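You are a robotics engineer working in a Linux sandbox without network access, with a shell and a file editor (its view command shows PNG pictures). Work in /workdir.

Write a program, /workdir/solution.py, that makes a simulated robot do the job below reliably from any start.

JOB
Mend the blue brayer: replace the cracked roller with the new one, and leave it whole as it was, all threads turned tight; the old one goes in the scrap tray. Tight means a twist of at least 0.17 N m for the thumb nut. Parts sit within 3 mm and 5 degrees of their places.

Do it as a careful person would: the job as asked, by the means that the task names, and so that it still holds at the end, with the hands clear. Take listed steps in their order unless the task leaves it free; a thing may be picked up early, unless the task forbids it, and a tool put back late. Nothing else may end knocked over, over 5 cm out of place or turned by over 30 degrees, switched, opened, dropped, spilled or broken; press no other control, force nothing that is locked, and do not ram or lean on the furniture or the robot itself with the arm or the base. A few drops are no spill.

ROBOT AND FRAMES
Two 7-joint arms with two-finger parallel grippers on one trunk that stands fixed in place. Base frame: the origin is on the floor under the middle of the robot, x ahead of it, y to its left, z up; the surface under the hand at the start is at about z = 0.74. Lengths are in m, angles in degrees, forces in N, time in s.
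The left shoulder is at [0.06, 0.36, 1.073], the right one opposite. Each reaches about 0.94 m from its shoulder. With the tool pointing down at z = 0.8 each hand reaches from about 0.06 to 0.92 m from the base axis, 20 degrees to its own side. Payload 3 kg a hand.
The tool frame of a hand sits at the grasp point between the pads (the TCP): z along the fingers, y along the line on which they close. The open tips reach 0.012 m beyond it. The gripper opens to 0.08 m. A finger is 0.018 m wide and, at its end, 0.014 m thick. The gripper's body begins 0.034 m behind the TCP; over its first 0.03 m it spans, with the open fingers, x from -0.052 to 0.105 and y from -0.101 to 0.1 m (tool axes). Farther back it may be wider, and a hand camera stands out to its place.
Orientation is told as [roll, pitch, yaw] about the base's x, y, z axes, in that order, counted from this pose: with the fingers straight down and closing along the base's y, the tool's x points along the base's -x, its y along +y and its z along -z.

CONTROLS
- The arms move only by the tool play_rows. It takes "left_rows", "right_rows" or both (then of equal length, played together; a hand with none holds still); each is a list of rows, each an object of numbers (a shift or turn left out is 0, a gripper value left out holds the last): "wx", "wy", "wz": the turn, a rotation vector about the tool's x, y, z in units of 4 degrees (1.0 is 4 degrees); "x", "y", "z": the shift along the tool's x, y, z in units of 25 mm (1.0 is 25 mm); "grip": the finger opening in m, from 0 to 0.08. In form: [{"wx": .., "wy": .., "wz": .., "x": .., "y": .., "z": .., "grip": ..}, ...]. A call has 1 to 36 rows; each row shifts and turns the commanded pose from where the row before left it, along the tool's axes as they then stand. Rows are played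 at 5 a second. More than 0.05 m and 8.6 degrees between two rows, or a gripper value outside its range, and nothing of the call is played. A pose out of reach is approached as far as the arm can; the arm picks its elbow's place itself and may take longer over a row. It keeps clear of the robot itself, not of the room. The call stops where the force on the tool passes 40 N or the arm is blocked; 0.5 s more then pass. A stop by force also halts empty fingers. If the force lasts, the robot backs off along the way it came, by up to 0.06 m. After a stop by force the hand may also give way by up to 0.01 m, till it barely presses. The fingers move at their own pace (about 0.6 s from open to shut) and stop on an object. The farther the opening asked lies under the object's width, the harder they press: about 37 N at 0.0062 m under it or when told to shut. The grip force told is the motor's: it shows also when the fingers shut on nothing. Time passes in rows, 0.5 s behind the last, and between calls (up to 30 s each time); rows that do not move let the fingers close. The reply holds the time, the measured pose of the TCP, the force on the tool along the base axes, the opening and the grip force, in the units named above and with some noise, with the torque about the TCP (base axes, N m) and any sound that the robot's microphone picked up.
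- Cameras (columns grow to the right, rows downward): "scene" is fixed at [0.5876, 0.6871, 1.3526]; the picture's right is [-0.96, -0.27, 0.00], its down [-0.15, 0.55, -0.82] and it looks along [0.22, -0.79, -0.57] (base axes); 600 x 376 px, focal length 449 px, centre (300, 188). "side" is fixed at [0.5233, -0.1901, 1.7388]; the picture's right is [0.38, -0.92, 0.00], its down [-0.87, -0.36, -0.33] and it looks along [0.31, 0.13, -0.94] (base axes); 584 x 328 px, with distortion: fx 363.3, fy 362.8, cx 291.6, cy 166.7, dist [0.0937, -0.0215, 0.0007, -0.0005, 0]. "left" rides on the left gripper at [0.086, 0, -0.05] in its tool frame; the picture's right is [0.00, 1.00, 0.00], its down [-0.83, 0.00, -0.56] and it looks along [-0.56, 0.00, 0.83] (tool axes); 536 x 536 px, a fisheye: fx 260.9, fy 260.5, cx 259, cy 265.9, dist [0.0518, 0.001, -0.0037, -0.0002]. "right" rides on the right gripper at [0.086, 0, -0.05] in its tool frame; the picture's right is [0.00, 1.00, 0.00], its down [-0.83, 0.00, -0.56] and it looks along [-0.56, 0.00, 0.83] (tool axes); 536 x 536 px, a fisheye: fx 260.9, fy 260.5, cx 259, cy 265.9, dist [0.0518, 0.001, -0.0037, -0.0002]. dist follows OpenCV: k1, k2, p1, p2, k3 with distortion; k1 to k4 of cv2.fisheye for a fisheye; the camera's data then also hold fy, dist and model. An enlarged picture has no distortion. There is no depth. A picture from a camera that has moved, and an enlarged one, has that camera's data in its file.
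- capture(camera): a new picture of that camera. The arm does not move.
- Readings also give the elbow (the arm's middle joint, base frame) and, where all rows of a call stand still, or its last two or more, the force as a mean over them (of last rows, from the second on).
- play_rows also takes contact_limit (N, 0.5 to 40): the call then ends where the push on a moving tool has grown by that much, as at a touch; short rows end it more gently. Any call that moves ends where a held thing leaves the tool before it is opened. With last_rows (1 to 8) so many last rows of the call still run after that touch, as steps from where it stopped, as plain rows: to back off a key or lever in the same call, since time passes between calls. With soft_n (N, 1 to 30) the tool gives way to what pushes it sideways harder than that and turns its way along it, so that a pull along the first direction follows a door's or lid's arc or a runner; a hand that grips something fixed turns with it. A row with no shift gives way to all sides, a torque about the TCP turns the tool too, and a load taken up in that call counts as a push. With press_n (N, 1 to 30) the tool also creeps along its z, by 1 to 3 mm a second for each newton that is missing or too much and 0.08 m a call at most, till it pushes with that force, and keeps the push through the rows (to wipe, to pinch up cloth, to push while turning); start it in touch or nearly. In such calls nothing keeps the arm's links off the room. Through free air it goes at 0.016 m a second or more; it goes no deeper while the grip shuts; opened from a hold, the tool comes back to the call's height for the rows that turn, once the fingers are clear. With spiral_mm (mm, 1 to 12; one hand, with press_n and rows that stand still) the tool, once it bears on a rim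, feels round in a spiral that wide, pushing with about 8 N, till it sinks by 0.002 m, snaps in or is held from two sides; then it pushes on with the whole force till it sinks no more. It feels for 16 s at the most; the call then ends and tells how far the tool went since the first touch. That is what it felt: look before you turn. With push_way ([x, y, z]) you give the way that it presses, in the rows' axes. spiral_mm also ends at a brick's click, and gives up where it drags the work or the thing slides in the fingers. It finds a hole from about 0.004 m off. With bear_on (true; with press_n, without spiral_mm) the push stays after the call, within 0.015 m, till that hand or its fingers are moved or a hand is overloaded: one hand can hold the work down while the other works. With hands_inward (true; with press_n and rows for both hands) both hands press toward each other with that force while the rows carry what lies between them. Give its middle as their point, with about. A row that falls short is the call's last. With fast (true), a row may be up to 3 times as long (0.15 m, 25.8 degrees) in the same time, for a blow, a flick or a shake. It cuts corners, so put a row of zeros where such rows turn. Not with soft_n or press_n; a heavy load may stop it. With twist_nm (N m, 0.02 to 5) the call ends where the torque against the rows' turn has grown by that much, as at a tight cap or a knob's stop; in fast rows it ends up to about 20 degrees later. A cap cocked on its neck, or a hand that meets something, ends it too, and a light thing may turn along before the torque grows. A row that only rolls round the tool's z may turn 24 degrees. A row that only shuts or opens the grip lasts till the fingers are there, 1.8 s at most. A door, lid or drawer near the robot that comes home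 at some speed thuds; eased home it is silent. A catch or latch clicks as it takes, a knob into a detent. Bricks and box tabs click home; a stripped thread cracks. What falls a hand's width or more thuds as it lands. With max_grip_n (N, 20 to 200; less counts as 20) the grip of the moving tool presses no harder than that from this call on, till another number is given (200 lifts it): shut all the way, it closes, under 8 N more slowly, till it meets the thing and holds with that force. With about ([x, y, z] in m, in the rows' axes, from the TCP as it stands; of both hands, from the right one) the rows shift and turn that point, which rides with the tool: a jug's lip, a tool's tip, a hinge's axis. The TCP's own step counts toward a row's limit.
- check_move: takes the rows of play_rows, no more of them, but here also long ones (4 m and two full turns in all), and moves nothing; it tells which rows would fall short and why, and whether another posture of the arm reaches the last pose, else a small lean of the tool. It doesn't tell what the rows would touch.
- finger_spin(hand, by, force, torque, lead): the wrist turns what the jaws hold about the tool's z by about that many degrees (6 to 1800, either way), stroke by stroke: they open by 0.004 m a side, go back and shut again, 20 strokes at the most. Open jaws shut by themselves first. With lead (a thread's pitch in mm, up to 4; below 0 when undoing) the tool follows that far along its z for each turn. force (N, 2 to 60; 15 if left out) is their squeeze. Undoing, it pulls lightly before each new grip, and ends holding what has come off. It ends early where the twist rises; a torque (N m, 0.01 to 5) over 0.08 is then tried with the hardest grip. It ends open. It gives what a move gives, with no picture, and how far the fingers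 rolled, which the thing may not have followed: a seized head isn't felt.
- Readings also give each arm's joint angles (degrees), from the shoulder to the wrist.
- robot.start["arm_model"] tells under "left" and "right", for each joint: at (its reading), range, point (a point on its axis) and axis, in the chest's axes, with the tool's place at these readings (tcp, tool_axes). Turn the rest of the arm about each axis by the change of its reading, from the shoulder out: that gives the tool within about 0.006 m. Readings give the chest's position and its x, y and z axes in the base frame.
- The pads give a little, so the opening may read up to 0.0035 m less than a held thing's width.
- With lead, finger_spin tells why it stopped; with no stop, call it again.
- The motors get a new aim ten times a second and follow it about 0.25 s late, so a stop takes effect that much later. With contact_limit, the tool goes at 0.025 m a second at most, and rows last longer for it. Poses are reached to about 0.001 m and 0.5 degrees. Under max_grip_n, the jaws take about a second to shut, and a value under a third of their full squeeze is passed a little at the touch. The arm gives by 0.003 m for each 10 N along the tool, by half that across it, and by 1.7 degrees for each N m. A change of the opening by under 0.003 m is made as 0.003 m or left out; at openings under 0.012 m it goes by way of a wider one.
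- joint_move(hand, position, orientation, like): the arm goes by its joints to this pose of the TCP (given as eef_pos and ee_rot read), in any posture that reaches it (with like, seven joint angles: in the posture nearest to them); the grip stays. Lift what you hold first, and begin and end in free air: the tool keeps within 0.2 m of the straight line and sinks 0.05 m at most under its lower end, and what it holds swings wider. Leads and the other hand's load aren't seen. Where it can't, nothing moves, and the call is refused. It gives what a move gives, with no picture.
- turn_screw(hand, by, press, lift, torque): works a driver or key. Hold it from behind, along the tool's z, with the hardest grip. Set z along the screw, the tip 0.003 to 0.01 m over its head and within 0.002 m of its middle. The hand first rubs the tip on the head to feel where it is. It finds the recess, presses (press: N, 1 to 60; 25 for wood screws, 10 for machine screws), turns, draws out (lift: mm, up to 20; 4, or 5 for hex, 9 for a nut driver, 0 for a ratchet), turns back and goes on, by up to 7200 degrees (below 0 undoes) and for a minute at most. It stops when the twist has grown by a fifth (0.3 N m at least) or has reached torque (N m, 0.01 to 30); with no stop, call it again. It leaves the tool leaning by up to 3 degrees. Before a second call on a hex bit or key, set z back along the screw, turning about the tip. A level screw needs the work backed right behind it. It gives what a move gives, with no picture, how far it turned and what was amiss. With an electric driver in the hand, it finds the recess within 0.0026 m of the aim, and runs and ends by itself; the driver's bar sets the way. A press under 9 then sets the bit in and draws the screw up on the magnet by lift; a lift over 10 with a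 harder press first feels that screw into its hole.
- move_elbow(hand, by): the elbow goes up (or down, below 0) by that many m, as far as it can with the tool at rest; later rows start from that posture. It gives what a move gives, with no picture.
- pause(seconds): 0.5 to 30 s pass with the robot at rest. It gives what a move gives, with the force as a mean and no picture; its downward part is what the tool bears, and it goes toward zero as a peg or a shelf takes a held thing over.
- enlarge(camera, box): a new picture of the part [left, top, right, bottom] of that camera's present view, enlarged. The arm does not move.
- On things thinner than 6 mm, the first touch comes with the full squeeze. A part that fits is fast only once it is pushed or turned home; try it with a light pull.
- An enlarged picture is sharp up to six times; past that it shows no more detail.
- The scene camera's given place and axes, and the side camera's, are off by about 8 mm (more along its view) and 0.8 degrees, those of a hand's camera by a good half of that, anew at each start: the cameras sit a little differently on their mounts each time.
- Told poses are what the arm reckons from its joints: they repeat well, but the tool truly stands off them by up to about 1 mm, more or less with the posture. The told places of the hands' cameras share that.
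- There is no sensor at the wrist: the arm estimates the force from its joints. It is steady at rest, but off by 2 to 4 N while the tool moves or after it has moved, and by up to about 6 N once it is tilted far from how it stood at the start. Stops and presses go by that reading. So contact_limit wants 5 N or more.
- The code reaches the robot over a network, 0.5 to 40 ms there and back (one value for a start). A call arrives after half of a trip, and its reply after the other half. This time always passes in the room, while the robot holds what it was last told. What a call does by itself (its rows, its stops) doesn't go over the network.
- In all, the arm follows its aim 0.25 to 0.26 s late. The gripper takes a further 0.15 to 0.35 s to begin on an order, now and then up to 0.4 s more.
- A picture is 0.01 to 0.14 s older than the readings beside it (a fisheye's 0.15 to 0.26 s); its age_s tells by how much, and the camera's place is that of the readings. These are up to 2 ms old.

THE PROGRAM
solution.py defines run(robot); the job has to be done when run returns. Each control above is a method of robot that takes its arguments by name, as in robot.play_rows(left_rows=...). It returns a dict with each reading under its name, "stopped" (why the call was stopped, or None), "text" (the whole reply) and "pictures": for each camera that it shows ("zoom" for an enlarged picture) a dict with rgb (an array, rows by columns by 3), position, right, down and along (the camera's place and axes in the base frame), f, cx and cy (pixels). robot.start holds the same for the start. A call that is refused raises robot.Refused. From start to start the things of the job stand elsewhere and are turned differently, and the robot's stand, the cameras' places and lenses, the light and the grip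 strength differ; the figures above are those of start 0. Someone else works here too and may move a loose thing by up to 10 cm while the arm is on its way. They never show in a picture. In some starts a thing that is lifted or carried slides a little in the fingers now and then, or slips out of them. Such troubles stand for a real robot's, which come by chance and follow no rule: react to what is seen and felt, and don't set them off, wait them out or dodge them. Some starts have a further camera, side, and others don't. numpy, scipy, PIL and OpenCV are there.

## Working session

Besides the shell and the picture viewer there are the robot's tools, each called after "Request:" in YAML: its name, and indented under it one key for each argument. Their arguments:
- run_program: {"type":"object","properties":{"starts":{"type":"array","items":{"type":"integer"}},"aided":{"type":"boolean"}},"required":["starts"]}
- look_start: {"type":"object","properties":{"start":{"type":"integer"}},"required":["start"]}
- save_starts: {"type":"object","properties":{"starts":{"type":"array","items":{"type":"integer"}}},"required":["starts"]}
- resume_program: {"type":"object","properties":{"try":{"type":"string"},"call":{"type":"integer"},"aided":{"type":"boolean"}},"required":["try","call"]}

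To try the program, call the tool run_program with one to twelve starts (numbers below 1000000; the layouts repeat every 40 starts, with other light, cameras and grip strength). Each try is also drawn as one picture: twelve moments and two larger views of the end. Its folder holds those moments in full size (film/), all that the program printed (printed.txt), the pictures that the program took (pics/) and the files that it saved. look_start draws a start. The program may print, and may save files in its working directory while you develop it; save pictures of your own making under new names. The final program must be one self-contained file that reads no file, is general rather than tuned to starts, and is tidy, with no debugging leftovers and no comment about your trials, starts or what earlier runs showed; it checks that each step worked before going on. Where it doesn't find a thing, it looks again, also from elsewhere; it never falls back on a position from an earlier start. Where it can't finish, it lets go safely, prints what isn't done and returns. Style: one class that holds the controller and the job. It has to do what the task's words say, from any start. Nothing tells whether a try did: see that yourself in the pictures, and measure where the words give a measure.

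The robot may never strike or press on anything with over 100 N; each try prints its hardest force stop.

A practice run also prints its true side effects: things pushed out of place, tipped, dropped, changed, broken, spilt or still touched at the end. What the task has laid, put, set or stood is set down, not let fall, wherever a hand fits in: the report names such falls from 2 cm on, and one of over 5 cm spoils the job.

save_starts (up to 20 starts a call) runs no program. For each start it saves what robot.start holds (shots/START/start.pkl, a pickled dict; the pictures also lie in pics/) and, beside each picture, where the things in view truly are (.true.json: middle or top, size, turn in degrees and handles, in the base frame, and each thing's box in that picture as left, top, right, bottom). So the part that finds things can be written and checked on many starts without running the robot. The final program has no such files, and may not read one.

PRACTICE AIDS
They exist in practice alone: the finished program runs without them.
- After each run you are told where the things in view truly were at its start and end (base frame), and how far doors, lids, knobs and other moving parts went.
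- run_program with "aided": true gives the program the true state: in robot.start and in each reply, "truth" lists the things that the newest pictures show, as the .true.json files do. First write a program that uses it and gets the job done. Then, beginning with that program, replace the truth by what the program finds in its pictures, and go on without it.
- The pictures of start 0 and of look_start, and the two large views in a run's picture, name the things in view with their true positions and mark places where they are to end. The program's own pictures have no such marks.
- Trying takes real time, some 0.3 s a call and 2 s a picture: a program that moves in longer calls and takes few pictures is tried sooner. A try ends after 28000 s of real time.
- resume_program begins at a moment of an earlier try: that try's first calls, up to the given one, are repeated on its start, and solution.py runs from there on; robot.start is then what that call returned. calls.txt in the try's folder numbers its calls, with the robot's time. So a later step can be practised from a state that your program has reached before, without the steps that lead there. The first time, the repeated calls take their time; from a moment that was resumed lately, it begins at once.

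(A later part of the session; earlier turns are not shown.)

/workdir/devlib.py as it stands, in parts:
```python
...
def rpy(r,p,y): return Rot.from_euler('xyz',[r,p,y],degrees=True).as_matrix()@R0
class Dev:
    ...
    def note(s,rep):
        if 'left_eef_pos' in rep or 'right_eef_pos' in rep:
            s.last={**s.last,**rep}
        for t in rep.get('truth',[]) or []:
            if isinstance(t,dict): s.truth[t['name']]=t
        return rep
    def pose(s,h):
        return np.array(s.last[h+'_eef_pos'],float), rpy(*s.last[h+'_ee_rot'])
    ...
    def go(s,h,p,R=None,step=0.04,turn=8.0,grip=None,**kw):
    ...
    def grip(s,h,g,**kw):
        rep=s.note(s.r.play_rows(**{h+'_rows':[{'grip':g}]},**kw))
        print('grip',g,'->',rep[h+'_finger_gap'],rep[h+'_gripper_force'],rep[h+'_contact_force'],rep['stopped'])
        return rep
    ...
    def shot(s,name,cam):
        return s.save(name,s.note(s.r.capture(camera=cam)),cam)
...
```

Request:
run_program:
  starts: [6]
  aided: true

```text
start 6: the program ran to its end; ended at 59 s after 66 calls; force stops 0; side effects: br frame is still touched; picture: runs/005_start6/film.png
truly, at the start (base frame, m): brayer frame middle [0.619, -0.106, 0.766], turned 1.0 degrees; new roller middle [0.775, -0.205, 0.762], turned -131.0 degrees; keeper plate middle [0.621, -0.17, 0.786], turned 1.0 degrees; thumb nut middle [0.57, -0.149, 0.789], turned 1.0 degrees; thumb nut middle [0.67, -0.147, 0.789], turned 1.0 degrees; cracked roller middle [0.621, -0.19, 0.77], turned 1.0 degrees; scrap top [0.71, 0.2, 0.744], turned -87.0 degrees; scrap tray middle [0.71, 0.2, 0.755], turned -87.0 degrees; roller cradle middle [0.71, -0.34, 0.758], turned 0.0 degrees
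truly, at the end (base frame, m): brayer frame middle [0.619, -0.106, 0.766], turned 1.0 degrees; new roller middle [0.775, -0.205, 0.762], turned -131.0 degrees; keeper plate middle [0.621, -0.17, 0.786], turned 1.0 degrees; thumb nut middle [0.57, -0.149, 0.789], turned 1.0 degrees; thumb nut middle [0.67, -0.146, 0.789], turned 1.0 degrees; cracked roller middle [0.621, -0.19, 0.771], turned 1.0 degrees; scrap top [0.71, 0.2, 0.744], turned -87.0 degrees; roller cradle middle [0.71, -0.34, 0.758], turned 0.0 degrees; scrap tray middle [0.71, 0.2, 0.755], turned -87.0 degrees; leaflet middle [0.985, -0.052, 0.873], turned -95.0 degrees
[-0.2 -0.2 -0.8] [0.0, 0.1, 90.0] 20.2 [-1.5, 1.3, 0.4]
z1 [-0.2 -0.3 -0.7] [0.0, 0.1, 90.0] 21.0 [-1.5, 1.3, 0.4]
z1 [-0.2  0.  -1.7] [0.0, 0.1, 90.0] 21.7 [-1.2, 0.8, 0.9]
z-1 [-0.2  0.  -1.6] [0.0, 0.1, 90.0] 22.5 [-1.3, 0.8, 0.9]
z-1 [-0.3 -0.3 -0.7] [0.0, 0.1, 90.0] 23.2 [-1.4, 0.7, 0.7]
z-1 [-0.3 -0.3 -0.7] [0.0, 0.1, 90.0] 24.0 [-1.4, 0.8, 0.6]
z-1 [-0.3 -0.2  0.3] [0.0, 0.1, 90.0] 24.7 [-0.9, 0.5, 0.5]
wz1 [-0.3 -0.2  0.2] [0.0, 0.1, 90.0] 25.5 [-0.9, 0.5, 0.5]
wz1 [-0.3 -0.1  0.2] [0.0, 0.1, 89.5] 26.2 [-0.5, 0.3, 0.3]
wz1 [-0.3 -0.1  0.2] [0.0, 0.1, 88.9] 27.0 [0.2, 0.4, -0.6]
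wz-1 [-0.3 -0.2  0.2] [0.0, 0.1, 89.5] 27.7 [0.4, 0.3, -0.4]
wz-1 [-0.3 -0.1  0.2] [0.0, 0.1, 89.5] 28.5 [0.4, 0.4, -0.5]
wz-1 [-0.3 -0.2  0.2] [0.0, 0.1, 90.0] 29.2 [0.2, 0.2, -0.3]
bigx1 [ -0.4 -79.5   0.4] [0.0, 0.0, 90.0] 30.2 [0.0, 0.5, 0.4]
bigx-1 [-0.3  0.2  0.2] [0.0, 0.2, 89.9] 31.1 [0.6, 0.4, 0.4]
bigx1 [ -1.  -79.5   0.8] [0.0, -0.1, 90.1] 32.1 [0.1, 0.9, 1.0]
bigx-1 [-0.1 -0.1  0.2] [0.0, 0.2, 89.9] 33.0 [0.0, -0.8, -0.3]
bigx still1 [ -0.3 -80.1   0.8] [0.0, 0.1, 90.0] 34.6 [-0.7, -0.6, -0.1]
bigx still-1 [-0.3  0.3  0.4] [0.0, 0.1, 90.0] 36.1 [0.4, 0.8, -0.4]
bigx still1 [ -0.6 -80.2   0.3] [0.0, 0.1, 90.0] 37.7 [-0.1, 0.6, 0.5]
bigx still-1 [-0.3  0.1  0.2] [0.0, 0.1, 90.0] 39.2 [-0.2, -0.7, 1.6]
bigz-1 [-0.6 -0.1 50.6] [0.0, 0.1, 90.0] 40.8 [0.3, -0.1, -0.3]
bigz1 [0.1 0.3 0.2] [0.0, 0.1, 90.0] 42.3 [-0.5, 0.3, 0.1]
bigz-1 [-0.4 -0.1 50.6] [0.0, 0.1, 90.0] 43.9 [0.6, 1.0, 0.4]
bigz1 [-0.5 -0.2  0.4] [0.0, 0.1, 90.0] 45.4 [-0.3, 0.7, 0.9]
go left [ 0.618 -0.026  0.86 ] err [0.5 0.2 0. ] ang 0.35 t 48.4 F [-0.7, 0.5, 1.5] gap 0.0499 []
go left [ 0.618 -0.026  0.77 ] err [ 0.1 -0.   0.6] ang 0.37 t 50.0 F [1.2, 0.6, 1.4] gap 0.0499 []
grip 0.0 -> 0.0264 41.2 [1.4, 0.5, 1.5] None
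go right [ 0.57  -0.149  0.85 ] err [-0.4  0.2 -1. ] ang 0.22 t 52.8 F [1.1, 1.3, 0.7] gap 0.0339 []
go right [ 0.57  -0.149  0.802] err [0.7 0.5 0.6] ang 0.10 t 54.0 F [0.5, 0.8, 2.3] gap 0.0339 []
every row is in reach
every row is in reach
go right [ 0.57  -0.149  0.85 ] err [-0.7 -0.6 -0.4] ang 0.30 t 55.1 F [0.2, 0.1, 0.0] gap 0.0339 []
go right [ 0.67  -0.147  0.85 ] err [ 0.7 -0.1  0.1] ang 0.36 t 56.3 F [-1.1, -2.0, -1.0] gap 0.0339 []
go right [ 0.67  -0.147  0.802] err [-0.4  0.1  0.1] ang 0.22 t 57.4 F [0.4, 1.6, 1.1] gap 0.0339 []
every row is in reach
every row is in reach
go right [ 0.67  -0.147  0.85 ] err [-0.1  0.3  0.1] ang 0.20 t 58.6 F [1.2, 1.2, -0.7] gap 0.0339 []
```

```bash
cd /workdir; cat runs/005*/printed.txt | cut -c1-400 | head -75
```

```text
go right [ 0.62 -0.25  0.88] err [-0.7 -0.1  0.5] ang 0.10 t 3.0 F [-1.5, -0.6, 0.0] gap 0.0339 []
zero [-0.7 -0.1  0.5] [0.0, 0.1, 90.0] 3.7 [-1.3, -0.2, 0.0]
zero [-0.7 -0.1  0.5] [0.0, 0.1, 90.0] 4.5 [-1.2, -0.2, -0.1]
zero [-0.7 -0.1  0.5] [0.0, 0.1, 90.0] 5.2 [-1.2, -0.1, 0.0]
pause [-0.7 -0.1  0.5] [0.0, 0.1, 90.0] 6.8 [-1.2, -0.1, -0.1]
x1 [-0.7 -0.1  0.5] [0.0, 0.1, 90.0] 7.5 [-1.1, -0.2, 0.0]
x1 [-0.5 -1.3  0.6] [0.0, 0.1, 90.0] 8.3 [-1.2, -0.2, 0.1]
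x1 [-0.5 -1.2  0.6] [0.0, 0.1, 90.0] 9.0 [-1.1, -0.2, 0.2]
x1 [ 0.  -2.3  0.4] [0.0, 0.1, 90.0] 9.8 [-1.0, 0.0, 0.2]
x-1 [-0.1 -2.1  0.4] [0.0, 0.1, 90.0] 10.5 [-1.1, 0.0, 0.2]
x-1 [-0.4 -1.   0.3] [0.0, 0.1, 90.0] 11.2 [-1.5, 0.2, -0.4]
x-1 [-0.4 -1.1  0.3] [0.0, 0.1, 90.0] 12.0 [-1.5, 0.1, -0.5]
x-1 [-0.8 -0.2  0.6] [0.0, 0.1, 90.0] 12.8 [-2.1, 0.0, -0.2]
y1 [-0.8 -0.2  0.6] [0.0, 0.1, 90.0] 13.5 [-2.1, 0.0, -0.3]
y1 [-1.3 -0.5  0.4] [0.0, 0.1, 90.0] 14.2 [-1.0, 0.9, -0.5]
y1 [-1.4 -0.5  0.3] [0.0, 0.1, 90.0] 15.0 [-1.2, 0.8, -0.5]
y1 [-2.5 -0.6  0.3] [0.0, 0.1, 90.0] 15.8 [-1.1, 1.0, -0.4]
y-1 [-2.4 -0.6  0.3] [0.0, 0.1, 90.0] 16.5 [-1.2, 1.0, -0.5]
y-1 [-1.2 -0.5  0. ] [0.0, 0.1, 90.0] 17.2 [-1.3, 1.2, -0.2]
y-1 [-1.3 -0.5  0. ] [0.0, 0.1, 90.0] 18.0 [-1.3, 1.2, -0.1]
y-1 [-0.1 -0.2  0.3] [0.0, 0.1, 90.0] 18.7 [-1.6, 1.1, -0.3]
z1 [-0.2 -0.3  0.2] [0.0, 0.1, 90.0] 19.5 [-1.5, 1.0, -0.2]
z1 [-0.2 -0.2 -0.8] [0.0, 0.1, 90.0] 20.2 [-1.5, 1.3, 0.4]
z1 [-0.2 -0.3 -0.7] [0.0, 0.1, 90.0] 21.0 [-1.5, 1.3, 0.4]
z1 [-0.2  0.  -1.7] [0.0, 0.1, 90.0] 21.7 [-1.2, 0.8, 0.9]
z-1 [-0.2  0.  -1.6] [0.0, 0.1, 90.0] 22.5 [-1.3, 0.8, 0.9]
z-1 [-0.3 -0.3 -0.7] [0.0, 0.1, 90.0] 23.2 [-1.4, 0.7, 0.7]
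z-1 [-0.3 -0.3 -0.7] [0.0, 0.1, 90.0] 24.0 [-1.4, 0.8, 0.6]
z-1 [-0.3 -0.2  0.3] [0.0, 0.1, 90.0] 24.7 [-0.9, 0.5, 0.5]
wz1 [-0.3 -0.2  0.2] [0.0, 0.1, 90.0] 25.5 [-0.9, 0.5, 0.5]
wz1 [-0.3 -0.1  0.2] [0.0, 0.1, 89.5] 26.2 [-0.5, 0.3, 0.3]
wz1 [-0.3 -0.1  0.2] [0.0, 0.1, 88.9] 27.0 [0.2, 0.4, -0.6]
wz-1 [-0.3 -0.2  0.2] [0.0, 0.1, 89.5] 27.7 [0.4, 0.3, -0.4]
wz-1 [-0.3 -0.1  0.2] [0.0, 0.1, 89.5] 28.5 [0.4, 0.4, -0.5]
wz-1 [-0.3 -0.2  0.2] [0.0, 0.1, 90.0] 29.2 [0.2, 0.2, -0.3]
bigx1 [ -0.4 -79.5   0.4] [0.0, 0.0, 90.0] 30.2 [0.0, 0.5, 0.4]
bigx-1 [-0.3  0.2  0.2] [0.0, 0.2, 89.9] 31.1 [0.6, 0.4, 0.4]
bigx1 [ -1.  -79.5   0.8] [0.0, -0.1, 90.1] 32.1 [0.1, 0.9, 1.0]
bigx-1 [-0.1 -0.1  0.2] [0.0, 0.2, 89.9] 33.0 [0.0, -0.8, -0.3]
bigx still1 [ -0.3 -80.1   0.8] [0.0, 0.1, 90.0] 34.6 [-0.7, -0.6, -0.1]
bigx still-1 [-0.3  0.3  0.4] [0.0, 0.1, 90.0] 36.1 [0.4, 0.8, -0.4]
bigx still1 [ -0.6 -80.2   0.3] [0.0, 0.1, 90.0] 37.7 [-0.1, 0.6, 0.5]
bigx still-1 [-0.3  0.1  0.2] [0.0, 0.1, 90.0] 39.2 [-0.2, -0.7, 1.6]
bigz-1 [-0.6 -0.1 50.6] [0.0, 0.1, 90.0] 40.8 [0.3, -0.1, -0.3]
bigz1 [0.1 0.3 0.2] [0.0, 0.1, 90.0] 42.3 [-0.5, 0.3, 0.1]
bigz-1 [-0.4 -0.1 50.6] [0.0, 0.1, 90.0] 43.9 [0.6, 1.0, 0.4]
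bigz1 [-0.5 -0.2  0.4] [0.0, 0.1, 90.0] 45.4 [-0.3, 0.7, 0.9]
go left [ 0.618 -0.026  0.86 ] err [0.5 0.2 0. ] ang 0.35 t 48.4 F [-0.7, 0.5, 1.5] gap 0.0499 []
go left [ 0.618 -0.026  0.77 ] err [ 0.1 -0.   0.6] ang 0.37 t 50.0 F [1.2, 0.6, 1.4] gap 0.0499 []
grip 0.0 -> 0.0264 41.2 [1.4, 0.5, 1.5] None
go right [ 0.57  -0.149  0.85 ] err [-0.4  0.2 -1. ] ang 0.22 t 52.8 F [1.1, 1.3, 0.7] gap 0.0339 []
go right [ 0.57  -0.149  0.802] err [0.7 0.5 0.6] ang 0.10 t 54.0 F [0.5, 0.8, 2.3] gap 0.0339 []
every row is in reach
every row is in reach
go right [ 0.57  -0.149  0.85 ] err [-0.7 -0.6 -0.4] ang 0.30 t 55.1 F [0.2, 0.1, 0.0] gap 0.0339 []
go right [ 0.67  -0.147  0.85 ] err [ 0.7 -0.1  0.1] ang 0.36 t 56.3 F [-1.1, -2.0, -1.0] gap 0.0339 []
go right [ 0.67  -0.147  0.802] err [-0.4  0.1  0.1] ang 0.22 t 57.4 F [0.4, 1.6, 1.1] gap 0.0339 []
every row is in reach
every row is in reach
go right [ 0.67  -0.147  0.85 ] err [-0.1  0.3  0.1] ang 0.20 t 58.6 F [1.2, 1.2, -0.7] gap 0.0339 []
```

```bash
cd /workdir; cat > mont.py <<'E'
import sys,cv2,numpy as np
out=sys.argv[1]; cols=int(sys.argv[2]); H=int(sys.argv[3]); ims=[]
for f in sys.argv[4:]:
    im=cv2.imread(f)
    if im is None: print('missing',f); continue
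    im=cv2.resize(im,(int(im.shape[1]*H/im.shape[0]),H),interpolation=cv2.INTER_AREA if im.shape[0]>H else cv2.INTER_CUBIC)
    cv2.putText(im,'/'.join(f.split('/')[-2:])[-28:],(3,14),0,0.45,(0,255,255),1); ims.append(im)
rows=[np.hstack(ims[i:i+cols]) for i in range(0,len(ims),cols)]
W=max(r.shape[1] for r in rows)
cv2.imwrite(out,np.vstack([np.pad(r,((0,0),(0,W-r.shape[1]),(0,0))) for r in rows]))
E
R=runs/005_start6; ls $R/*.png; python3 mont.py view/a.png 3 500 $R/l0.png $R/l1.png $R/r5*.png $R/r6*.png $R/s6*.png
```

```text
runs/005_start6/film.png
runs/005_start6/l0.png
runs/005_start6/l1.png
runs/005_start6/r56.png
runs/005_start6/r67.png
runs/005_start6/s56.png
runs/005_start6/s67.png
```

View /workdir/view/a.png

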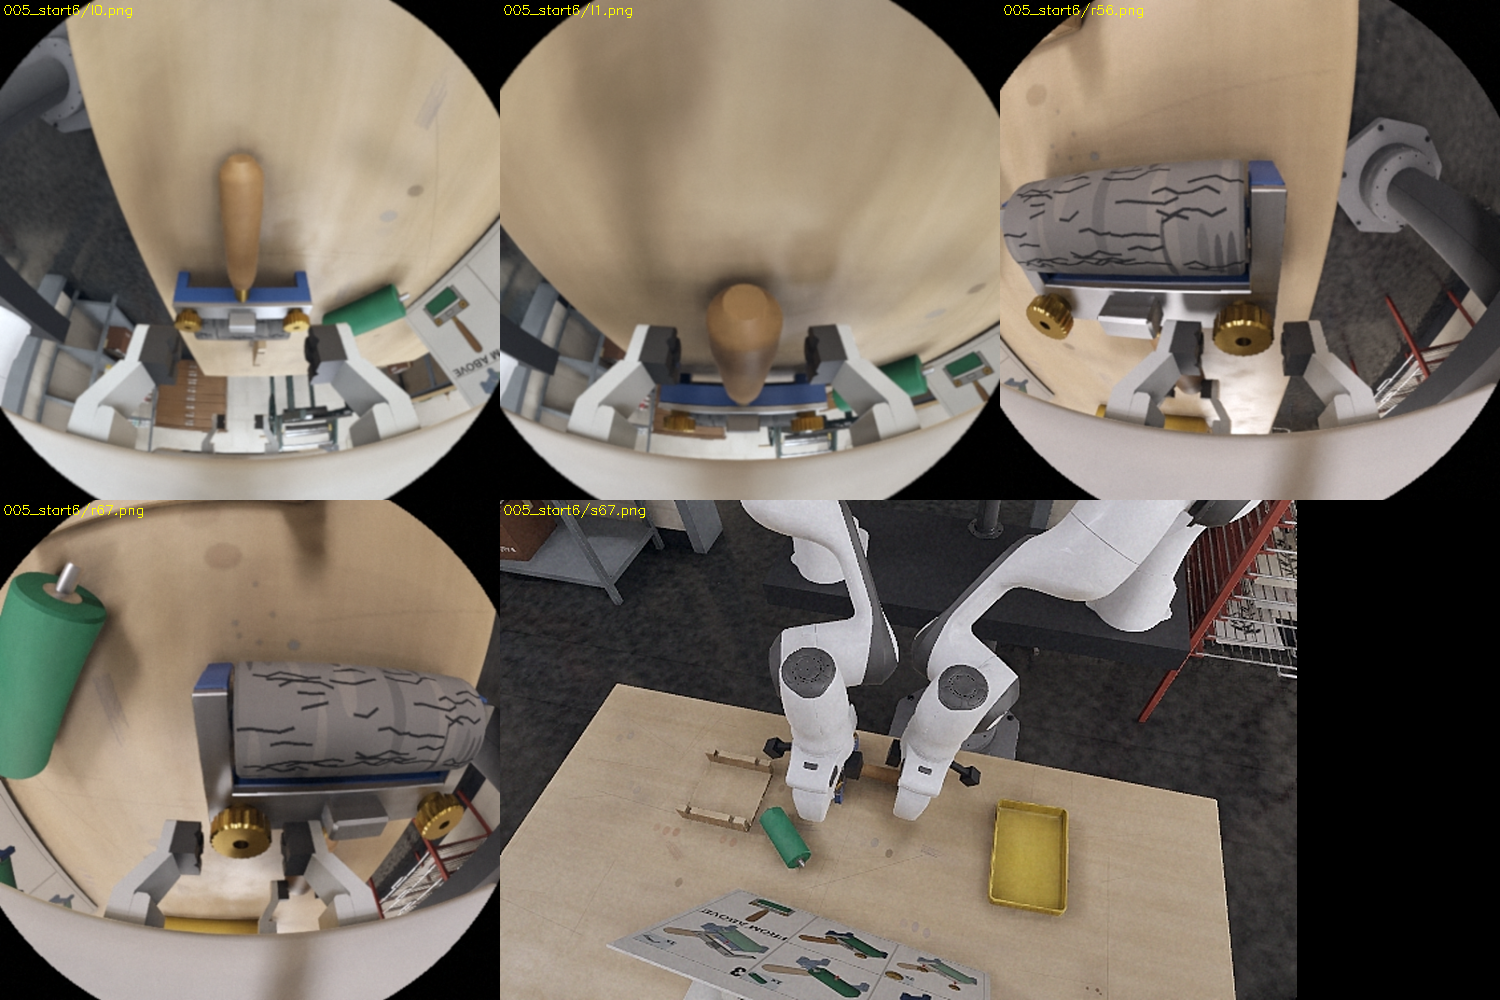

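```bash
cd /workdir; cat >> devlib.py <<'E'
def short(rep,h='right'):
    o='left_' if h=='right' else 'right_'
    print('  |'.join(l for l in rep['text'].split('\n') if not l.startswith((o,'chest',h+'_elbow',h+'_joint',h+' joints','left joints'))).replace(h+'_',''),'STOP',rep['stopped'])
def tr(rep,names=('brayer frame','thumb nut','keeper plate')):
    print('     ',[(t['name'][:6],t['centre'],t['yaw'],t['tilt']) for t in rep.get('truth',[]) if t['name'] in names])
E
cat > exp4.py <<'E'
def run(robot):
    d=Dev(robot)
    h='right'
    R=rpy(0,0,60)
    nuts=[np.array(t['centre']) for t in robot.start['truth'] if t['name']=='thumb nut']
    o=(nuts[0]+nuts[1])/2
    Rl=Rot.from_euler('x',-15,degrees=True).as_matrix()@rpy(0,0,-89)
    d.go('left',[o[0]-0.002,o[1]+0.122,0.86],Rl,grip=0.05)
    d.go('left',[o[0]-0.002,o[1]+0.122,0.77],Rl,step=0.02)
    d.grip('left',0.0)
    n=nuts[0]
    d.go(h,[n[0],n[1],0.85],R,grip=0.033)
    d.go(h,[n[0],n[1],0.802],R,step=0.02)
    short(d.grip(h,0.0))
    for i in range(6):
        short(d.note(robot.play_rows(right_rows=[{'wz':-0.75}]*2)))
    tr(d.note(robot.capture(camera=h)))
    d.grip(h,0.033)
    d.go(h,[n[0],n[1],0.802],R)
    for i in range(6):
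        rep=d.note(robot.finger_spin(hand=h,by=-360,lead=-1.0)); short(rep)
        tr(d.note(robot.capture(camera=h)))
        if rep['right_finger_gap']<0.03: break
    p=d.pose(h)[0]
    d.go(h,p+[0,0,0.03])
    d.shot('up',h)
    tr(d.note(robot.capture(camera=h)))
E
cat devlib.py exp4.py > solution.py
```

```text
(no output)
```

Request:
run_program:
  starts: [6]
  aided: true

```text
start 6: the program ran to its end; ended at 58 s after 20 calls; force stops 0; side effects: br frame is still touched; picture: runs/006_start6/film.png
truly, at the start (base frame, m): brayer frame middle [0.619, -0.106, 0.766], turned 1.0 degrees; new roller middle [0.775, -0.205, 0.762], turned -131.0 degrees; keeper plate middle [0.621, -0.17, 0.786], turned 1.0 degrees; thumb nut middle [0.57, -0.149, 0.789], turned 1.0 degrees; thumb nut middle [0.67, -0.147, 0.789], turned 1.0 degrees; cracked roller middle [0.621, -0.19, 0.77], turned 1.0 degrees; scrap top [0.71, 0.2, 0.744], turned -87.0 degrees; scrap tray middle [0.71, 0.2, 0.755], turned -87.0 degrees; roller cradle middle [0.71, -0.34, 0.758], turned 0.0 degrees
truly, at the end (base frame, m): brayer frame middle [0.627, -0.112, 0.766], turned 3.0 degrees; new roller middle [0.775, -0.205, 0.762], turned -131.0 degrees; keeper plate middle [0.63, -0.176, 0.786], turned 3.0 degrees; thumb nut middle [0.579, -0.156, 0.79], turned -101.0 degrees; thumb nut middle [0.679, -0.151, 0.789], turned 3.0 degrees; cracked roller middle [0.631, -0.196, 0.771], turned 3.0 degrees; scrap top [0.71, 0.2, 0.744], turned -87.0 degrees; scrap tray middle [0.71, 0.2, 0.755], turned -87.0 degrees; roller cradle middle [0.71, -0.34, 0.758], turned 0.0 degrees; leaflet middle [0.985, -0.052, 0.873], turned -95.0 degrees
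0.4, -1.35, 0.0]  |ft_torque: [0.1, -0.16, 0.0]  |finger_gap: 0.0238  |gripper_force: 42.0 STOP None
time_s: 11.1  |eef_pos: [0.5704, -0.1497, 0.8031]  |ee_rot: [0.1, -0.2, 65.6]  |contact_force: [-1.4, 0.6, 0.2]  |ft_torque: [-0.07, -0.21, -0.15]  |finger_gap: 0.0238  |gripper_force: 41.8 STOP None
time_s: 12.0  |eef_pos: [0.5704, -0.1497, 0.8031]  |ee_rot: [0.1, -0.2, 72.1]  |contact_force: [-0.6, 0.6, -0.1]  |ft_torque: [-0.05, -0.1, -0.01]  |finger_gap: 0.0238  |gripper_force: 41.8 STOP None
time_s: 13.0  |eef_pos: [0.5704, -0.1496, 0.8031]  |ee_rot: [0.1, -0.2, 77.8]  |contact_force: [0.8, -1.5, 0.0]  |ft_torque: [0.12, 0.02, 0.12]  |finger_gap: 0.0238  |gripper_force: 42.3 STOP None
time_s: 13.9  |eef_pos: [0.5703, -0.1496, 0.8031]  |ee_rot: [0.1, -0.2, 83.7]  |contact_force: [-1.4, -0.1, 0.8]  |ft_torque: [-0.01, -0.2, 0.06]  |finger_gap: 0.0238  |gripper_force: 41.5 STOP None
time_s: 14.9  |eef_pos: [0.5703, -0.1496, 0.8031]  |ee_rot: [0.1, -0.2, 89.9]  |contact_force: [-0.9, 2.0, 0.1]  |ft_torque: [-0.22, -0.04, 0.1]  |finger_gap: 0.0238  |gripper_force: 42.4 STOP None
time_s: 15.8  |eef_pos: [0.5703, -0.1496, 0.8031]  |ee_rot: [0.1, -0.2, 95.8]  |contact_force: [-1.4, 0.0, 1.0]  |ft_torque: [-0.03, -0.17, 0.03]  |finger_gap: 0.0238  |gripper_force: 41.9 STOP None
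      [('brayer', [0.619, -0.106, 0.766], 1.0, 0), ('keeper', [0.621, -0.17, 0.786], 1.0, 0), ('thumb ', [0.57, -0.149, 0.789], 37.0, 0), ('thumb ', [0.67, -0.147, 0.789], 1.0, 0)]
grip 0.033 -> 0.0328 0.0 [-0.9, 0.3, 0.7] None
go right [ 0.57  -0.149  0.802] err [-0.3 -0.4  0.2] ang 0.24 t 18.6 F [1.1, 0.1, -0.9] gap 0.0328 []
time_s: 56.8  |eef_pos: [0.5727, -0.1542, 0.8078]  |ee_rot: [-1.9, -0.7, -88.9]  |contact_force: [0.6, -0.3, -1.8]  |ft_torque: [-0.14, 0.15, 0.02]  |finger_gap: 0.0233  |gripper_force: 30.6  |fingers rolled: -190.0  |strokes: 5  |stopped: the grip shut on nothing STOP the grip shut on nothing
      [('brayer', [0.622, -0.11, 0.766], 1.0, 0), ('keeper', [0.623, -0.175, 0.786], 1.0, 0), ('thumb ', [0.572, -0.153, 0.79], -104.0, 0), ('thumb ', [0.672, -0.151, 0.789], 1.0, 0)]
STOPPED stopped in row 1 (right hand): the held thing left the tool; the commanded pose is now the measured one
go right [ 0.5727 -0.1542  0.8378] err [ 0.5 -0.5 -0.5] ang 0.22 t 57.6 F [0.5, 0.3, 0.3] gap 0.0 []
      [('brayer', [0.627, -0.112, 0.766], 3.0, 0), ('keeper', [0.63, -0.176, 0.786], 3.0, 0), ('thumb ', [0.579, -0.156, 0.79], -101.0, 0), ('thumb ', [0.679, -0.151, 0.789], 3.0, 0)]
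```

```bash
cd /workdir; cat runs/006*/printed.txt | cut -c1-460 | head -24
```

```text
go left [ 0.618 -0.026  0.86 ] err [ 1.   0.5 -0.3] ang 0.29 t 3.0 F [1.3, 1.1, -0.6] gap 0.0499 []
go left [ 0.618 -0.026  0.77 ] err [ 0.2 -0.4  0.5] ang 0.40 t 4.5 F [0.6, 0.8, 1.3] gap 0.0499 []
grip 0.0 -> 0.0262 41.8 [0.5, 0.8, 1.0] None
go right [ 0.57  -0.149  0.85 ] err [-0.1  0.2 -0.5] ang 0.20 t 7.8 F [-1.3, -0.2, 0.1] gap 0.0328 []
go right [ 0.57  -0.149  0.802] err [0.2 0.1 1.1] ang 0.14 t 9.0 F [-0.6, -1.0, 0.4] gap 0.0328 []
grip 0.0 -> 0.0238 42.0 [-0.3, -1.5, 0.1] None
time_s: 10.1  |eef_pos: [0.5702, -0.1493, 0.8031]  |ee_rot: [-0.1, 0.1, 59.9]  |contact_force: [-0.3, -1.5, 0.1]  |mean force: [-0.4, -1.35, 0.0]  |ft_torque: [0.1, -0.16, 0.0]  |finger_gap: 0.0238  |gripper_force: 42.0 STOP None
time_s: 11.1  |eef_pos: [0.5704, -0.1497, 0.8031]  |ee_rot: [0.1, -0.2, 65.6]  |contact_force: [-1.4, 0.6, 0.2]  |ft_torque: [-0.07, -0.21, -0.15]  |finger_gap: 0.0238  |gripper_force: 41.8 STOP None
time_s: 12.0  |eef_pos: [0.5704, -0.1497, 0.8031]  |ee_rot: [0.1, -0.2, 72.1]  |contact_force: [-0.6, 0.6, -0.1]  |ft_torque: [-0.05, -0.1, -0.01]  |finger_gap: 0.0238  |gripper_force: 41.8 STOP None
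time_s: 13.0  |eef_pos: [0.5704, -0.1496, 0.8031]  |ee_rot: [0.1, -0.2, 77.8]  |contact_force: [0.8, -1.5, 0.0]  |ft_torque: [0.12, 0.02, 0.12]  |finger_gap: 0.0238  |gripper_force: 42.3 STOP None
time_s: 13.9  |eef_pos: [0.5703, -0.1496, 0.8031]  |ee_rot: [0.1, -0.2, 83.7]  |contact_force: [-1.4, -0.1, 0.8]  |ft_torque: [-0.01, -0.2, 0.06]  |finger_gap: 0.0238  |gripper_force: 41.5 STOP None
time_s: 14.9  |eef_pos: [0.5703, -0.1496, 0.8031]  |ee_rot: [0.1, -0.2, 89.9]  |contact_force: [-0.9, 2.0, 0.1]  |ft_torque: [-0.22, -0.04, 0.1]  |finger_gap: 0.0238  |gripper_force: 42.4 STOP None
time_s: 15.8  |eef_pos: [0.5703, -0.1496, 0.8031]  |ee_rot: [0.1, -0.2, 95.8]  |contact_force: [-1.4, 0.0, 1.0]  |ft_torque: [-0.03, -0.17, 0.03]  |finger_gap: 0.0238  |gripper_force: 41.9 STOP None
      [('brayer', [0.619, -0.106, 0.766], 1.0, 0), ('keeper', [0.621, -0.17, 0.786], 1.0, 0), ('thumb ', [0.57, -0.149, 0.789], 37.0, 0), ('thumb ', [0.67, -0.147, 0.789], 1.0, 0)]
grip 0.033 -> 0.0328 0.0 [-0.9, 0.3, 0.7] None
go right [ 0.57  -0.149  0.802] err [-0.3 -0.4  0.2] ang 0.24 t 18.6 F [1.1, 0.1, -0.9] gap 0.0328 []
time_s: 56.8  |eef_pos: [0.5727, -0.1542, 0.8078]  |ee_rot: [-1.9, -0.7, -88.9]  |contact_force: [0.6, -0.3, -1.8]  |ft_torque: [-0.14, 0.15, 0.02]  |finger_gap: 0.0233  |gripper_force: 30.6  |fingers rolled: -190.0  |strokes: 5  |stopped: the grip shut on nothing STOP the grip shut on nothing
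      [('brayer', [0.622, -0.11, 0.766], 1.0, 0), ('keeper', [0.623, -0.175, 0.786], 1.0, 0), ('thumb ', [0.572, -0.153, 0.79], -104.0, 0), ('thumb ', [0.672, -0.151, 0.789], 1.0, 0)]
STOPPED stopped in row 1 (right hand): the held thing left the tool; the commanded pose is now the measured one
go right [ 0.5727 -0.1542  0.8378] err [ 0.5 -0.5 -0.5] ang 0.22 t 57.6 F [0.5, 0.3, 0.3] gap 0.0 []
      [('brayer', [0.627, -0.112, 0.766], 3.0, 0), ('keeper', [0.63, -0.176, 0.786], 3.0, 0), ('thumb ', [0.579, -0.156, 0.79], -101.0, 0), ('thumb ', [0.679, -0.151, 0.789], 3.0, 0)]
```

View /workdir/runs/006_start6/film.png

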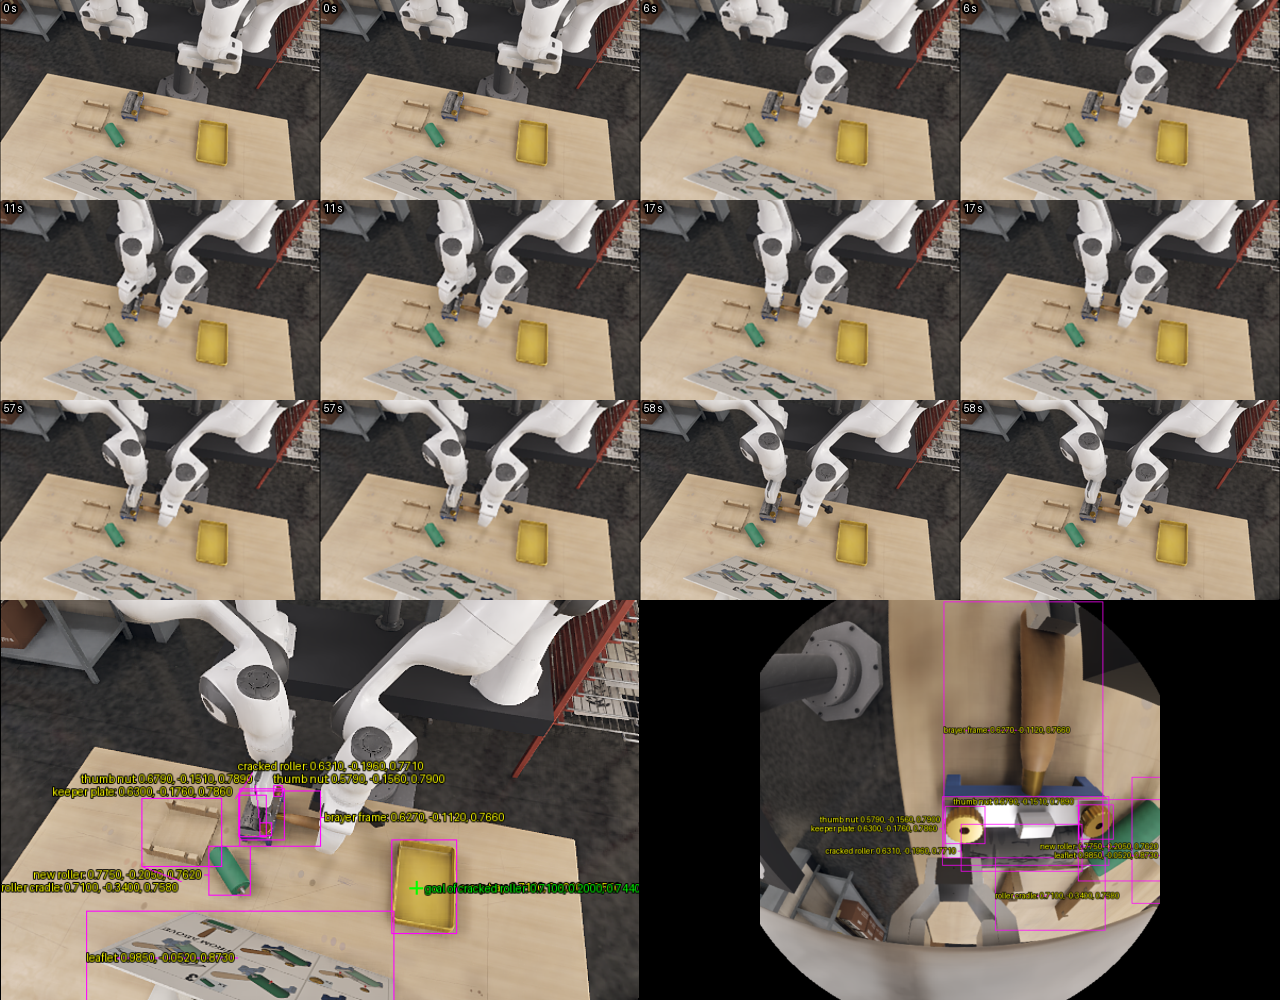

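```bash
cd /workdir; cat > exp5.py <<'E'
def run(robot):
    d=Dev(robot)
    h='right'
    R=rpy(0,0,30)
    nuts=[np.array(t['centre']) for t in robot.start['truth'] if t['name']=='thumb nut']
    o=(nuts[0]+nuts[1])/2
    Rl=Rot.from_euler('x',-20,degrees=True).as_matrix()@rpy(0,0,-89)
    d.go('left',[o[0]-0.002,o[1]+0.122,0.86],Rl,grip=0.05)
    d.go('left',[o[0]-0.002,o[1]+0.122,0.77],Rl,step=0.02)
    d.grip('left',0.0)
    n=nuts[0]
    d.go(h,[n[0],n[1],0.85],R,grip=0.032)
    d.go(h,[n[0],n[1],0.802],R,step=0.02)
    t0=time.time()
    for i in range(36):
        rep=d.note(robot.play_rows(right_rows=[{'grip':0.0}]+[{'wz':-5.0,'z':-0.001/18/0.025}]*6))
        L=d.last
        s='%d %s %s F%s T%s gap %s LF%s LT%s %s'%(i,L['right_eef_pos'],L['right_ee_rot'],L['right_contact_force'],L['right_ft_torque'],L['right_finger_gap'],L['left_contact_force'],L['left_ft_torque'],rep['stopped'])
        nut=[t for t in rep['truth'] if t['name']=='thumb nut']
        print(s,nut[0]['centre'],nut[0]['yaw'],nut[0]['tilt'],nut[0]['foot_top_z'],rep['time_s'], [l for l in rep['text'].split('\n') if 'sound' in l or 'heard' in l])
        if rep['stopped'] or nut[0]['tilt']>3: break
        rep=d.note(robot.play_rows(right_rows=[{'grip':0.032}]+[{'wz':5.0}]*6))
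    print(time.time()-t0)
    d.shot('up',h)
    tr(d.note(robot.capture(camera=h)))
E
cat devlib.py exp5.py > solution.py
```

```text
(no output)
```

Request:
run_program:
  starts: [6]
  aided: true

```text
start 6: the program ran to its end; ended at 106 s after 48 calls; force stops 0; side effects: br frame is still touched; br nut0 is still touched; picture: runs/007_start6/film.png
truly, at the start (base frame, m): brayer frame middle [0.619, -0.106, 0.766], turned 1.0 degrees; new roller middle [0.775, -0.205, 0.762], turned -131.0 degrees; keeper plate middle [0.621, -0.17, 0.786], turned 1.0 degrees; thumb nut middle [0.57, -0.149, 0.789], turned 1.0 degrees; thumb nut middle [0.67, -0.147, 0.789], turned 1.0 degrees; cracked roller middle [0.621, -0.19, 0.77], turned 1.0 degrees; scrap top [0.71, 0.2, 0.744], turned -87.0 degrees; scrap tray middle [0.71, 0.2, 0.755], turned -87.0 degrees; roller cradle middle [0.71, -0.34, 0.758], turned 0.0 degrees
truly, at the end (base frame, m): brayer frame middle [0.619, -0.106, 0.766], turned 1.0 degrees; new roller middle [0.775, -0.205, 0.762], turned -131.0 degrees; keeper plate middle [0.62, -0.171, 0.786], turned 1.0 degrees; thumb nut middle [0.57, -0.149, 0.796], turned 15.0 degrees; thumb nut middle [0.67, -0.147, 0.789], turned 1.0 degrees; cracked roller middle [0.62, -0.19, 0.771], turned 1.0 degrees; scrap top [0.71, 0.2, 0.744], turned -87.0 degrees; scrap tray middle [0.71, 0.2, 0.755], turned -87.0 degrees; roller cradle middle [0.71, -0.34, 0.758], turned 0.0 degrees; leaflet middle [0.985, -0.052, 0.873], turned -95.0 degrees
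.01, 0.07, -0.05] gap 0.0233 LF[0.0, 2.8, 5.9] LT[-0.17, -0.02, -0.12] None [0.57, -0.149, 0.792] 134.0 0 [0.784, 0.8] 54.4 []
10 [0.5695, -0.1489, 0.8087] [0.2, -0.1, 150.4] F[-4.1, -1.8, 0.0] T[0.0, -0.08, -0.12] gap 0.0231 LF[0.2, 2.8, 6.0] LT[-0.18, -0.04, -0.08] None [0.57, -0.149, 0.793] -105.0 0 [0.785, 0.801] 59.0 []
11 [0.5696, -0.149, 0.8092] [0.2, 0.2, 150.2] F[-3.8, -1.4, 0.8] T[-0.29, 0.17, -0.04] gap 0.0231 LF[0.4, 2.7, 5.9] LT[-0.24, -0.04, -0.04] None [0.57, -0.149, 0.793] 15.0 0 [0.785, 0.801] 64.0 []
12 [0.5698, -0.1492, 0.8097] [0.3, 0.1, 150.3] F[-3.8, -0.7, 1.4] T[-0.37, 0.02, -0.12] gap 0.0231 LF[1.1, 2.6, 5.6] LT[-0.19, -0.02, -0.22] None [0.57, -0.149, 0.793] 136.0 0 [0.785, 0.801] 68.8 []
13 [0.5692, -0.1488, 0.8109] [0.2, 0.0, 150.2] F[-2.6, -1.7, 1.2] T[-0.15, 0.27, -0.08] gap 0.0231 LF[0.5, 3.4, 6.5] LT[-0.23, 0.0, -0.11] None [0.57, -0.149, 0.794] -104.0 0 [0.786, 0.802] 73.4 []
14 [0.5693, -0.1488, 0.8112] [0.3, 0.0, 150.4] F[-3.9, -2.4, 0.0] T[0.03, 0.11, -0.04] gap 0.0231 LF[0.7, 3.0, 6.1] LT[-0.23, 0.02, -0.08] None [0.57, -0.149, 0.794] 17.0 0 [0.786, 0.802] 78.2 []
15 [0.5698, -0.1488, 0.8117] [0.3, 0.0, 150.5] F[-2.1, -1.2, 1.0] T[-0.07, 0.13, 0.07] gap 0.0231 LF[0.3, 3.7, 7.0] LT[-0.24, 0.03, -0.1] None [0.57, -0.149, 0.795] 137.0 0 [0.787, 0.803] 82.7 []
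16 [0.5692, -0.1486, 0.812] [0.2, 0.3, 150.4] F[-3.1, -2.0, 2.8] T[-0.03, 0.01, 0.11] gap 0.0231 LF[0.6, 3.7, 6.1] LT[-0.31, -0.02, -0.17] None [0.569, -0.149, 0.795] -103.0 0 [0.787, 0.803] 87.4 []
17 [0.5695, -0.1486, 0.8134] [0.4, 0.0, 150.3] F[-2.4, -0.2, 1.0] T[-0.1, 0.17, 0.06] gap 0.0231 LF[0.4, 3.4, 6.1] LT[-0.24, 0.01, -0.18] None [0.57, -0.149, 0.795] 17.0 0 [0.787, 0.803] 92.0 []
18 [0.5698, -0.1487, 0.8131] [0.2, 0.0, 150.2] F[-3.8, 0.8, 0.0] T[-0.25, 0.14, 0.05] gap 0.0231 LF[0.4, 3.4, 6.5] LT[-0.27, 0.0, -0.14] None [0.57, -0.149, 0.795] 137.0 0 [0.787, 0.803] 96.7 []
19 [0.5693, -0.1487, 0.8139] [0.2, 0.2, 150.3] F[-2.8, -0.6, 0.7] T[-0.03, 0.23, -0.14] gap 0.0231 LF[0.4, 3.6, 6.0] LT[-0.29, 0.03, -0.17] None [0.57, -0.149, 0.796] -103.0 0 [0.787, 0.804] 101.4 []
20 [0.5695, -0.1486, 0.8146] [0.2, 0.1, 150.4] F[-2.9, -0.1, 1.4] T[0.13, 0.17, -0.03] gap 0.0231 LF[0.6, 3.2, 6.2] LT[-0.29, -0.03, -0.14] None [0.57, -0.149, 0.796] 16.0 4 [0.786, 0.805] 105.9 []
153.97622418403625
      [('brayer', [0.619, -0.106, 0.766], 1.0, 0), ('keeper', [0.62, -0.171, 0.786], 1.0, 0), ('thumb ', [0.57, -0.149, 0.796], 15.0, 4), ('thumb ', [0.67, -0.147, 0.789], 1.0, 0)]
```

```bash
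cd /workdir; cat runs/007*/printed.txt | cut -c1-300 | sed 's/, /,/g' | head -32 | tail -27
```

```text
go left [ 0.618 -0.026  0.77 ] err [ 0.2 -0.2 -0.1] ang 0.35 t 4.5 F [0.6,1.0,1.4] gap 0.0499 []
grip 0.0 -> 0.0266 42.1 [0.3,1.0,1.3] None
go right [ 0.57  -0.149  0.85 ] err [-0.6 -0.2 -0.2] ang 0.00 t 8.1 F [-0.8,-0.7,0.5] gap 0.0319 []
go right [ 0.57  -0.149  0.802] err [0.8 0.4 0.2] ang 0.10 t 9.3 F [0.2,-0.4,0.6] gap 0.0319 []
0 [0.5696,-0.1487,0.8024] [0.2,-0.1,150.4] F[-2.8,-0.1,0.3] T[-0.24,-0.01,0.0] gap 0.024 LF[0.7,1.9,3.0] LT[-0.22,0.02,-0.11] None [0.57,-0.149,0.789] 122.0 0 [0.781,0.797] 11.7 []
1 [0.5692,-0.1489,0.8033] [0.1,0.2,150.6] F[-3.7,-0.8,1.0] T[-0.21,0.01,0.12] gap 0.024 LF[0.4,2.0,3.3] LT[-0.22,0.0,-0.06] None [0.57,-0.149,0.79] -117.0 0 [0.782,0.798] 16.4 []
2 [0.5695,-0.1491,0.8036] [0.3,0.1,150.2] F[-4.1,-0.7,1.2] T[-0.05,-0.01,0.02] gap 0.024 LF[0.5,1.7,3.7] LT[-0.18,-0.04,-0.03] None [0.57,-0.149,0.79] 4.0 0 [0.782,0.798] 21.4 []
3 [0.5699,-0.1494,0.8041] [0.2,0.3,150.3] F[-2.9,-1.5,1.1] T[-0.04,0.1,-0.02] gap 0.024 LF[0.1,2.0,5.0] LT[-0.15,-0.07,-0.1] None [0.57,-0.149,0.79] 125.0 0 [0.782,0.798] 25.9 []
4 [0.5692,-0.149,0.805] [0.2,-0.1,150.4] F[-3.4,-0.8,1.0] T[-0.19,0.12,0.0] gap 0.0235 LF[0.3,2.3,5.0] LT[-0.15,-0.03,-0.11] None [0.57,-0.149,0.791] -113.0 0 [0.783,0.799] 30.4 []
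5 [0.5693,-0.1488,0.8057] [0.1,0.2,150.4] F[-1.3,-0.7,2.2] T[-0.2,0.26,-0.08] gap 0.0235 LF[0.3,2.2,4.5] LT[-0.19,-0.03,-0.12] None [0.57,-0.149,0.791] 8.0 0 [0.783,0.799] 35.2 []
6 [0.5697,-0.1491,0.8065] [0.2,0.1,150.5] F[-3.5,-0.3,0.7] T[-0.15,-0.18,-0.15] gap 0.0235 LF[0.4,2.6,4.5] LT[-0.18,0.01,-0.04] None [0.57,-0.149,0.791] 129.0 0 [0.783,0.799] 39.9 []
7 [0.5698,-0.1492,0.8069] [0.2,0.2,150.5] F[-4.1,-2.1,0.2] T[0.18,-0.02,-0.13] gap 0.0233 LF[0.7,1.9,5.0] LT[-0.15,0.07,-0.08] None [0.57,-0.149,0.792] -110.0 0 [0.784,0.8] 44.8 []
8 [0.5695,-0.149,0.8073] [0.2,0.0,150.4] F[-4.3,-1.9,-0.9] T[0.07,-0.12,-0.01] gap 0.0233 LF[-0.2,2.9,5.7] LT[-0.18,-0.08,-0.06] None [0.57,-0.149,0.792] 13.0 0 [0.784,0.8] 49.7 []
9 [0.5691,-0.1489,0.8082] [0.1,0.0,150.5] F[-3.2,-1.4,0.3] T[-0.01,0.07,-0.05] gap 0.0233 LF[0.0,2.8,5.9] LT[-0.17,-0.02,-0.12] None [0.57,-0.149,0.792] 134.0 0 [0.784,0.8] 54.4 []
10 [0.5695,-0.1489,0.8087] [0.2,-0.1,150.4] F[-4.1,-1.8,0.0] T[0.0,-0.08,-0.12] gap 0.0231 LF[0.2,2.8,6.0] LT[-0.18,-0.04,-0.08] None [0.57,-0.149,0.793] -105.0 0 [0.785,0.801] 59.0 []
11 [0.5696,-0.149,0.8092] [0.2,0.2,150.2] F[-3.8,-1.4,0.8] T[-0.29,0.17,-0.04] gap 0.0231 LF[0.4,2.7,5.9] LT[-0.24,-0.04,-0.04] None [0.57,-0.149,0.793] 15.0 0 [0.785,0.801] 64.0 []
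12 [0.5698,-0.1492,0.8097] [0.3,0.1,150.3] F[-3.8,-0.7,1.4] T[-0.37,0.02,-0.12] gap 0.0231 LF[1.1,2.6,5.6] LT[-0.19,-0.02,-0.22] None [0.57,-0.149,0.793] 136.0 0 [0.785,0.801] 68.8 []
13 [0.5692,-0.1488,0.8109] [0.2,0.0,150.2] F[-2.6,-1.7,1.2] T[-0.15,0.27,-0.08] gap 0.0231 LF[0.5,3.4,6.5] LT[-0.23,0.0,-0.11] None [0.57,-0.149,0.794] -104.0 0 [0.786,0.802] 73.4 []
14 [0.5693,-0.1488,0.8112] [0.3,0.0,150.4] F[-3.9,-2.4,0.0] T[0.03,0.11,-0.04] gap 0.0231 LF[0.7,3.0,6.1] LT[-0.23,0.02,-0.08] None [0.57,-0.149,0.794] 17.0 0 [0.786,0.802] 78.2 []
15 [0.5698,-0.1488,0.8117] [0.3,0.0,150.5] F[-2.1,-1.2,1.0] T[-0.07,0.13,0.07] gap 0.0231 LF[0.3,3.7,7.0] LT[-0.24,0.03,-0.1] None [0.57,-0.149,0.795] 137.0 0 [0.787,0.803] 82.7 []
16 [0.5692,-0.1486,0.812] [0.2,0.3,150.4] F[-3.1,-2.0,2.8] T[-0.03,0.01,0.11] gap 0.0231 LF[0.6,3.7,6.1] LT[-0.31,-0.02,-0.17] None [0.569,-0.149,0.795] -103.0 0 [0.787,0.803] 87.4 []
17 [0.5695,-0.1486,0.8134] [0.4,0.0,150.3] F[-2.4,-0.2,1.0] T[-0.1,0.17,0.06] gap 0.0231 LF[0.4,3.4,6.1] LT[-0.24,0.01,-0.18] None [0.57,-0.149,0.795] 17.0 0 [0.787,0.803] 92.0 []
18 [0.5698,-0.1487,0.8131] [0.2,0.0,150.2] F[-3.8,0.8,0.0] T[-0.25,0.14,0.05] gap 0.0231 LF[0.4,3.4,6.5] LT[-0.27,0.0,-0.14] None [0.57,-0.149,0.795] 137.0 0 [0.787,0.803] 96.7 []
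19 [0.5693,-0.1487,0.8139] [0.2,0.2,150.3] F[-2.8,-0.6,0.7] T[-0.03,0.23,-0.14] gap 0.0231 LF[0.4,3.6,6.0] LT[-0.29,0.03,-0.17] None [0.57,-0.149,0.796] -103.0 0 [0.787,0.804] 101.4 []
20 [0.5695,-0.1486,0.8146] [0.2,0.1,150.4] F[-2.9,-0.1,1.4] T[0.13,0.17,-0.03] gap 0.0231 LF[0.6,3.2,6.2] LT[-0.29,-0.03,-0.14] None [0.57,-0.149,0.796] 16.0 4 [0.786,0.805] 105.9 []
153.97622418403625
      [('brayer',[0.619,-0.106,0.766],1.0,0),('keeper',[0.62,-0.171,0.786],1.0,0),('thumb ',[0.57,-0.149,0.796],15.0,4),('thumb ',[0.67,-0.147,0.789],1.0,0)]
```

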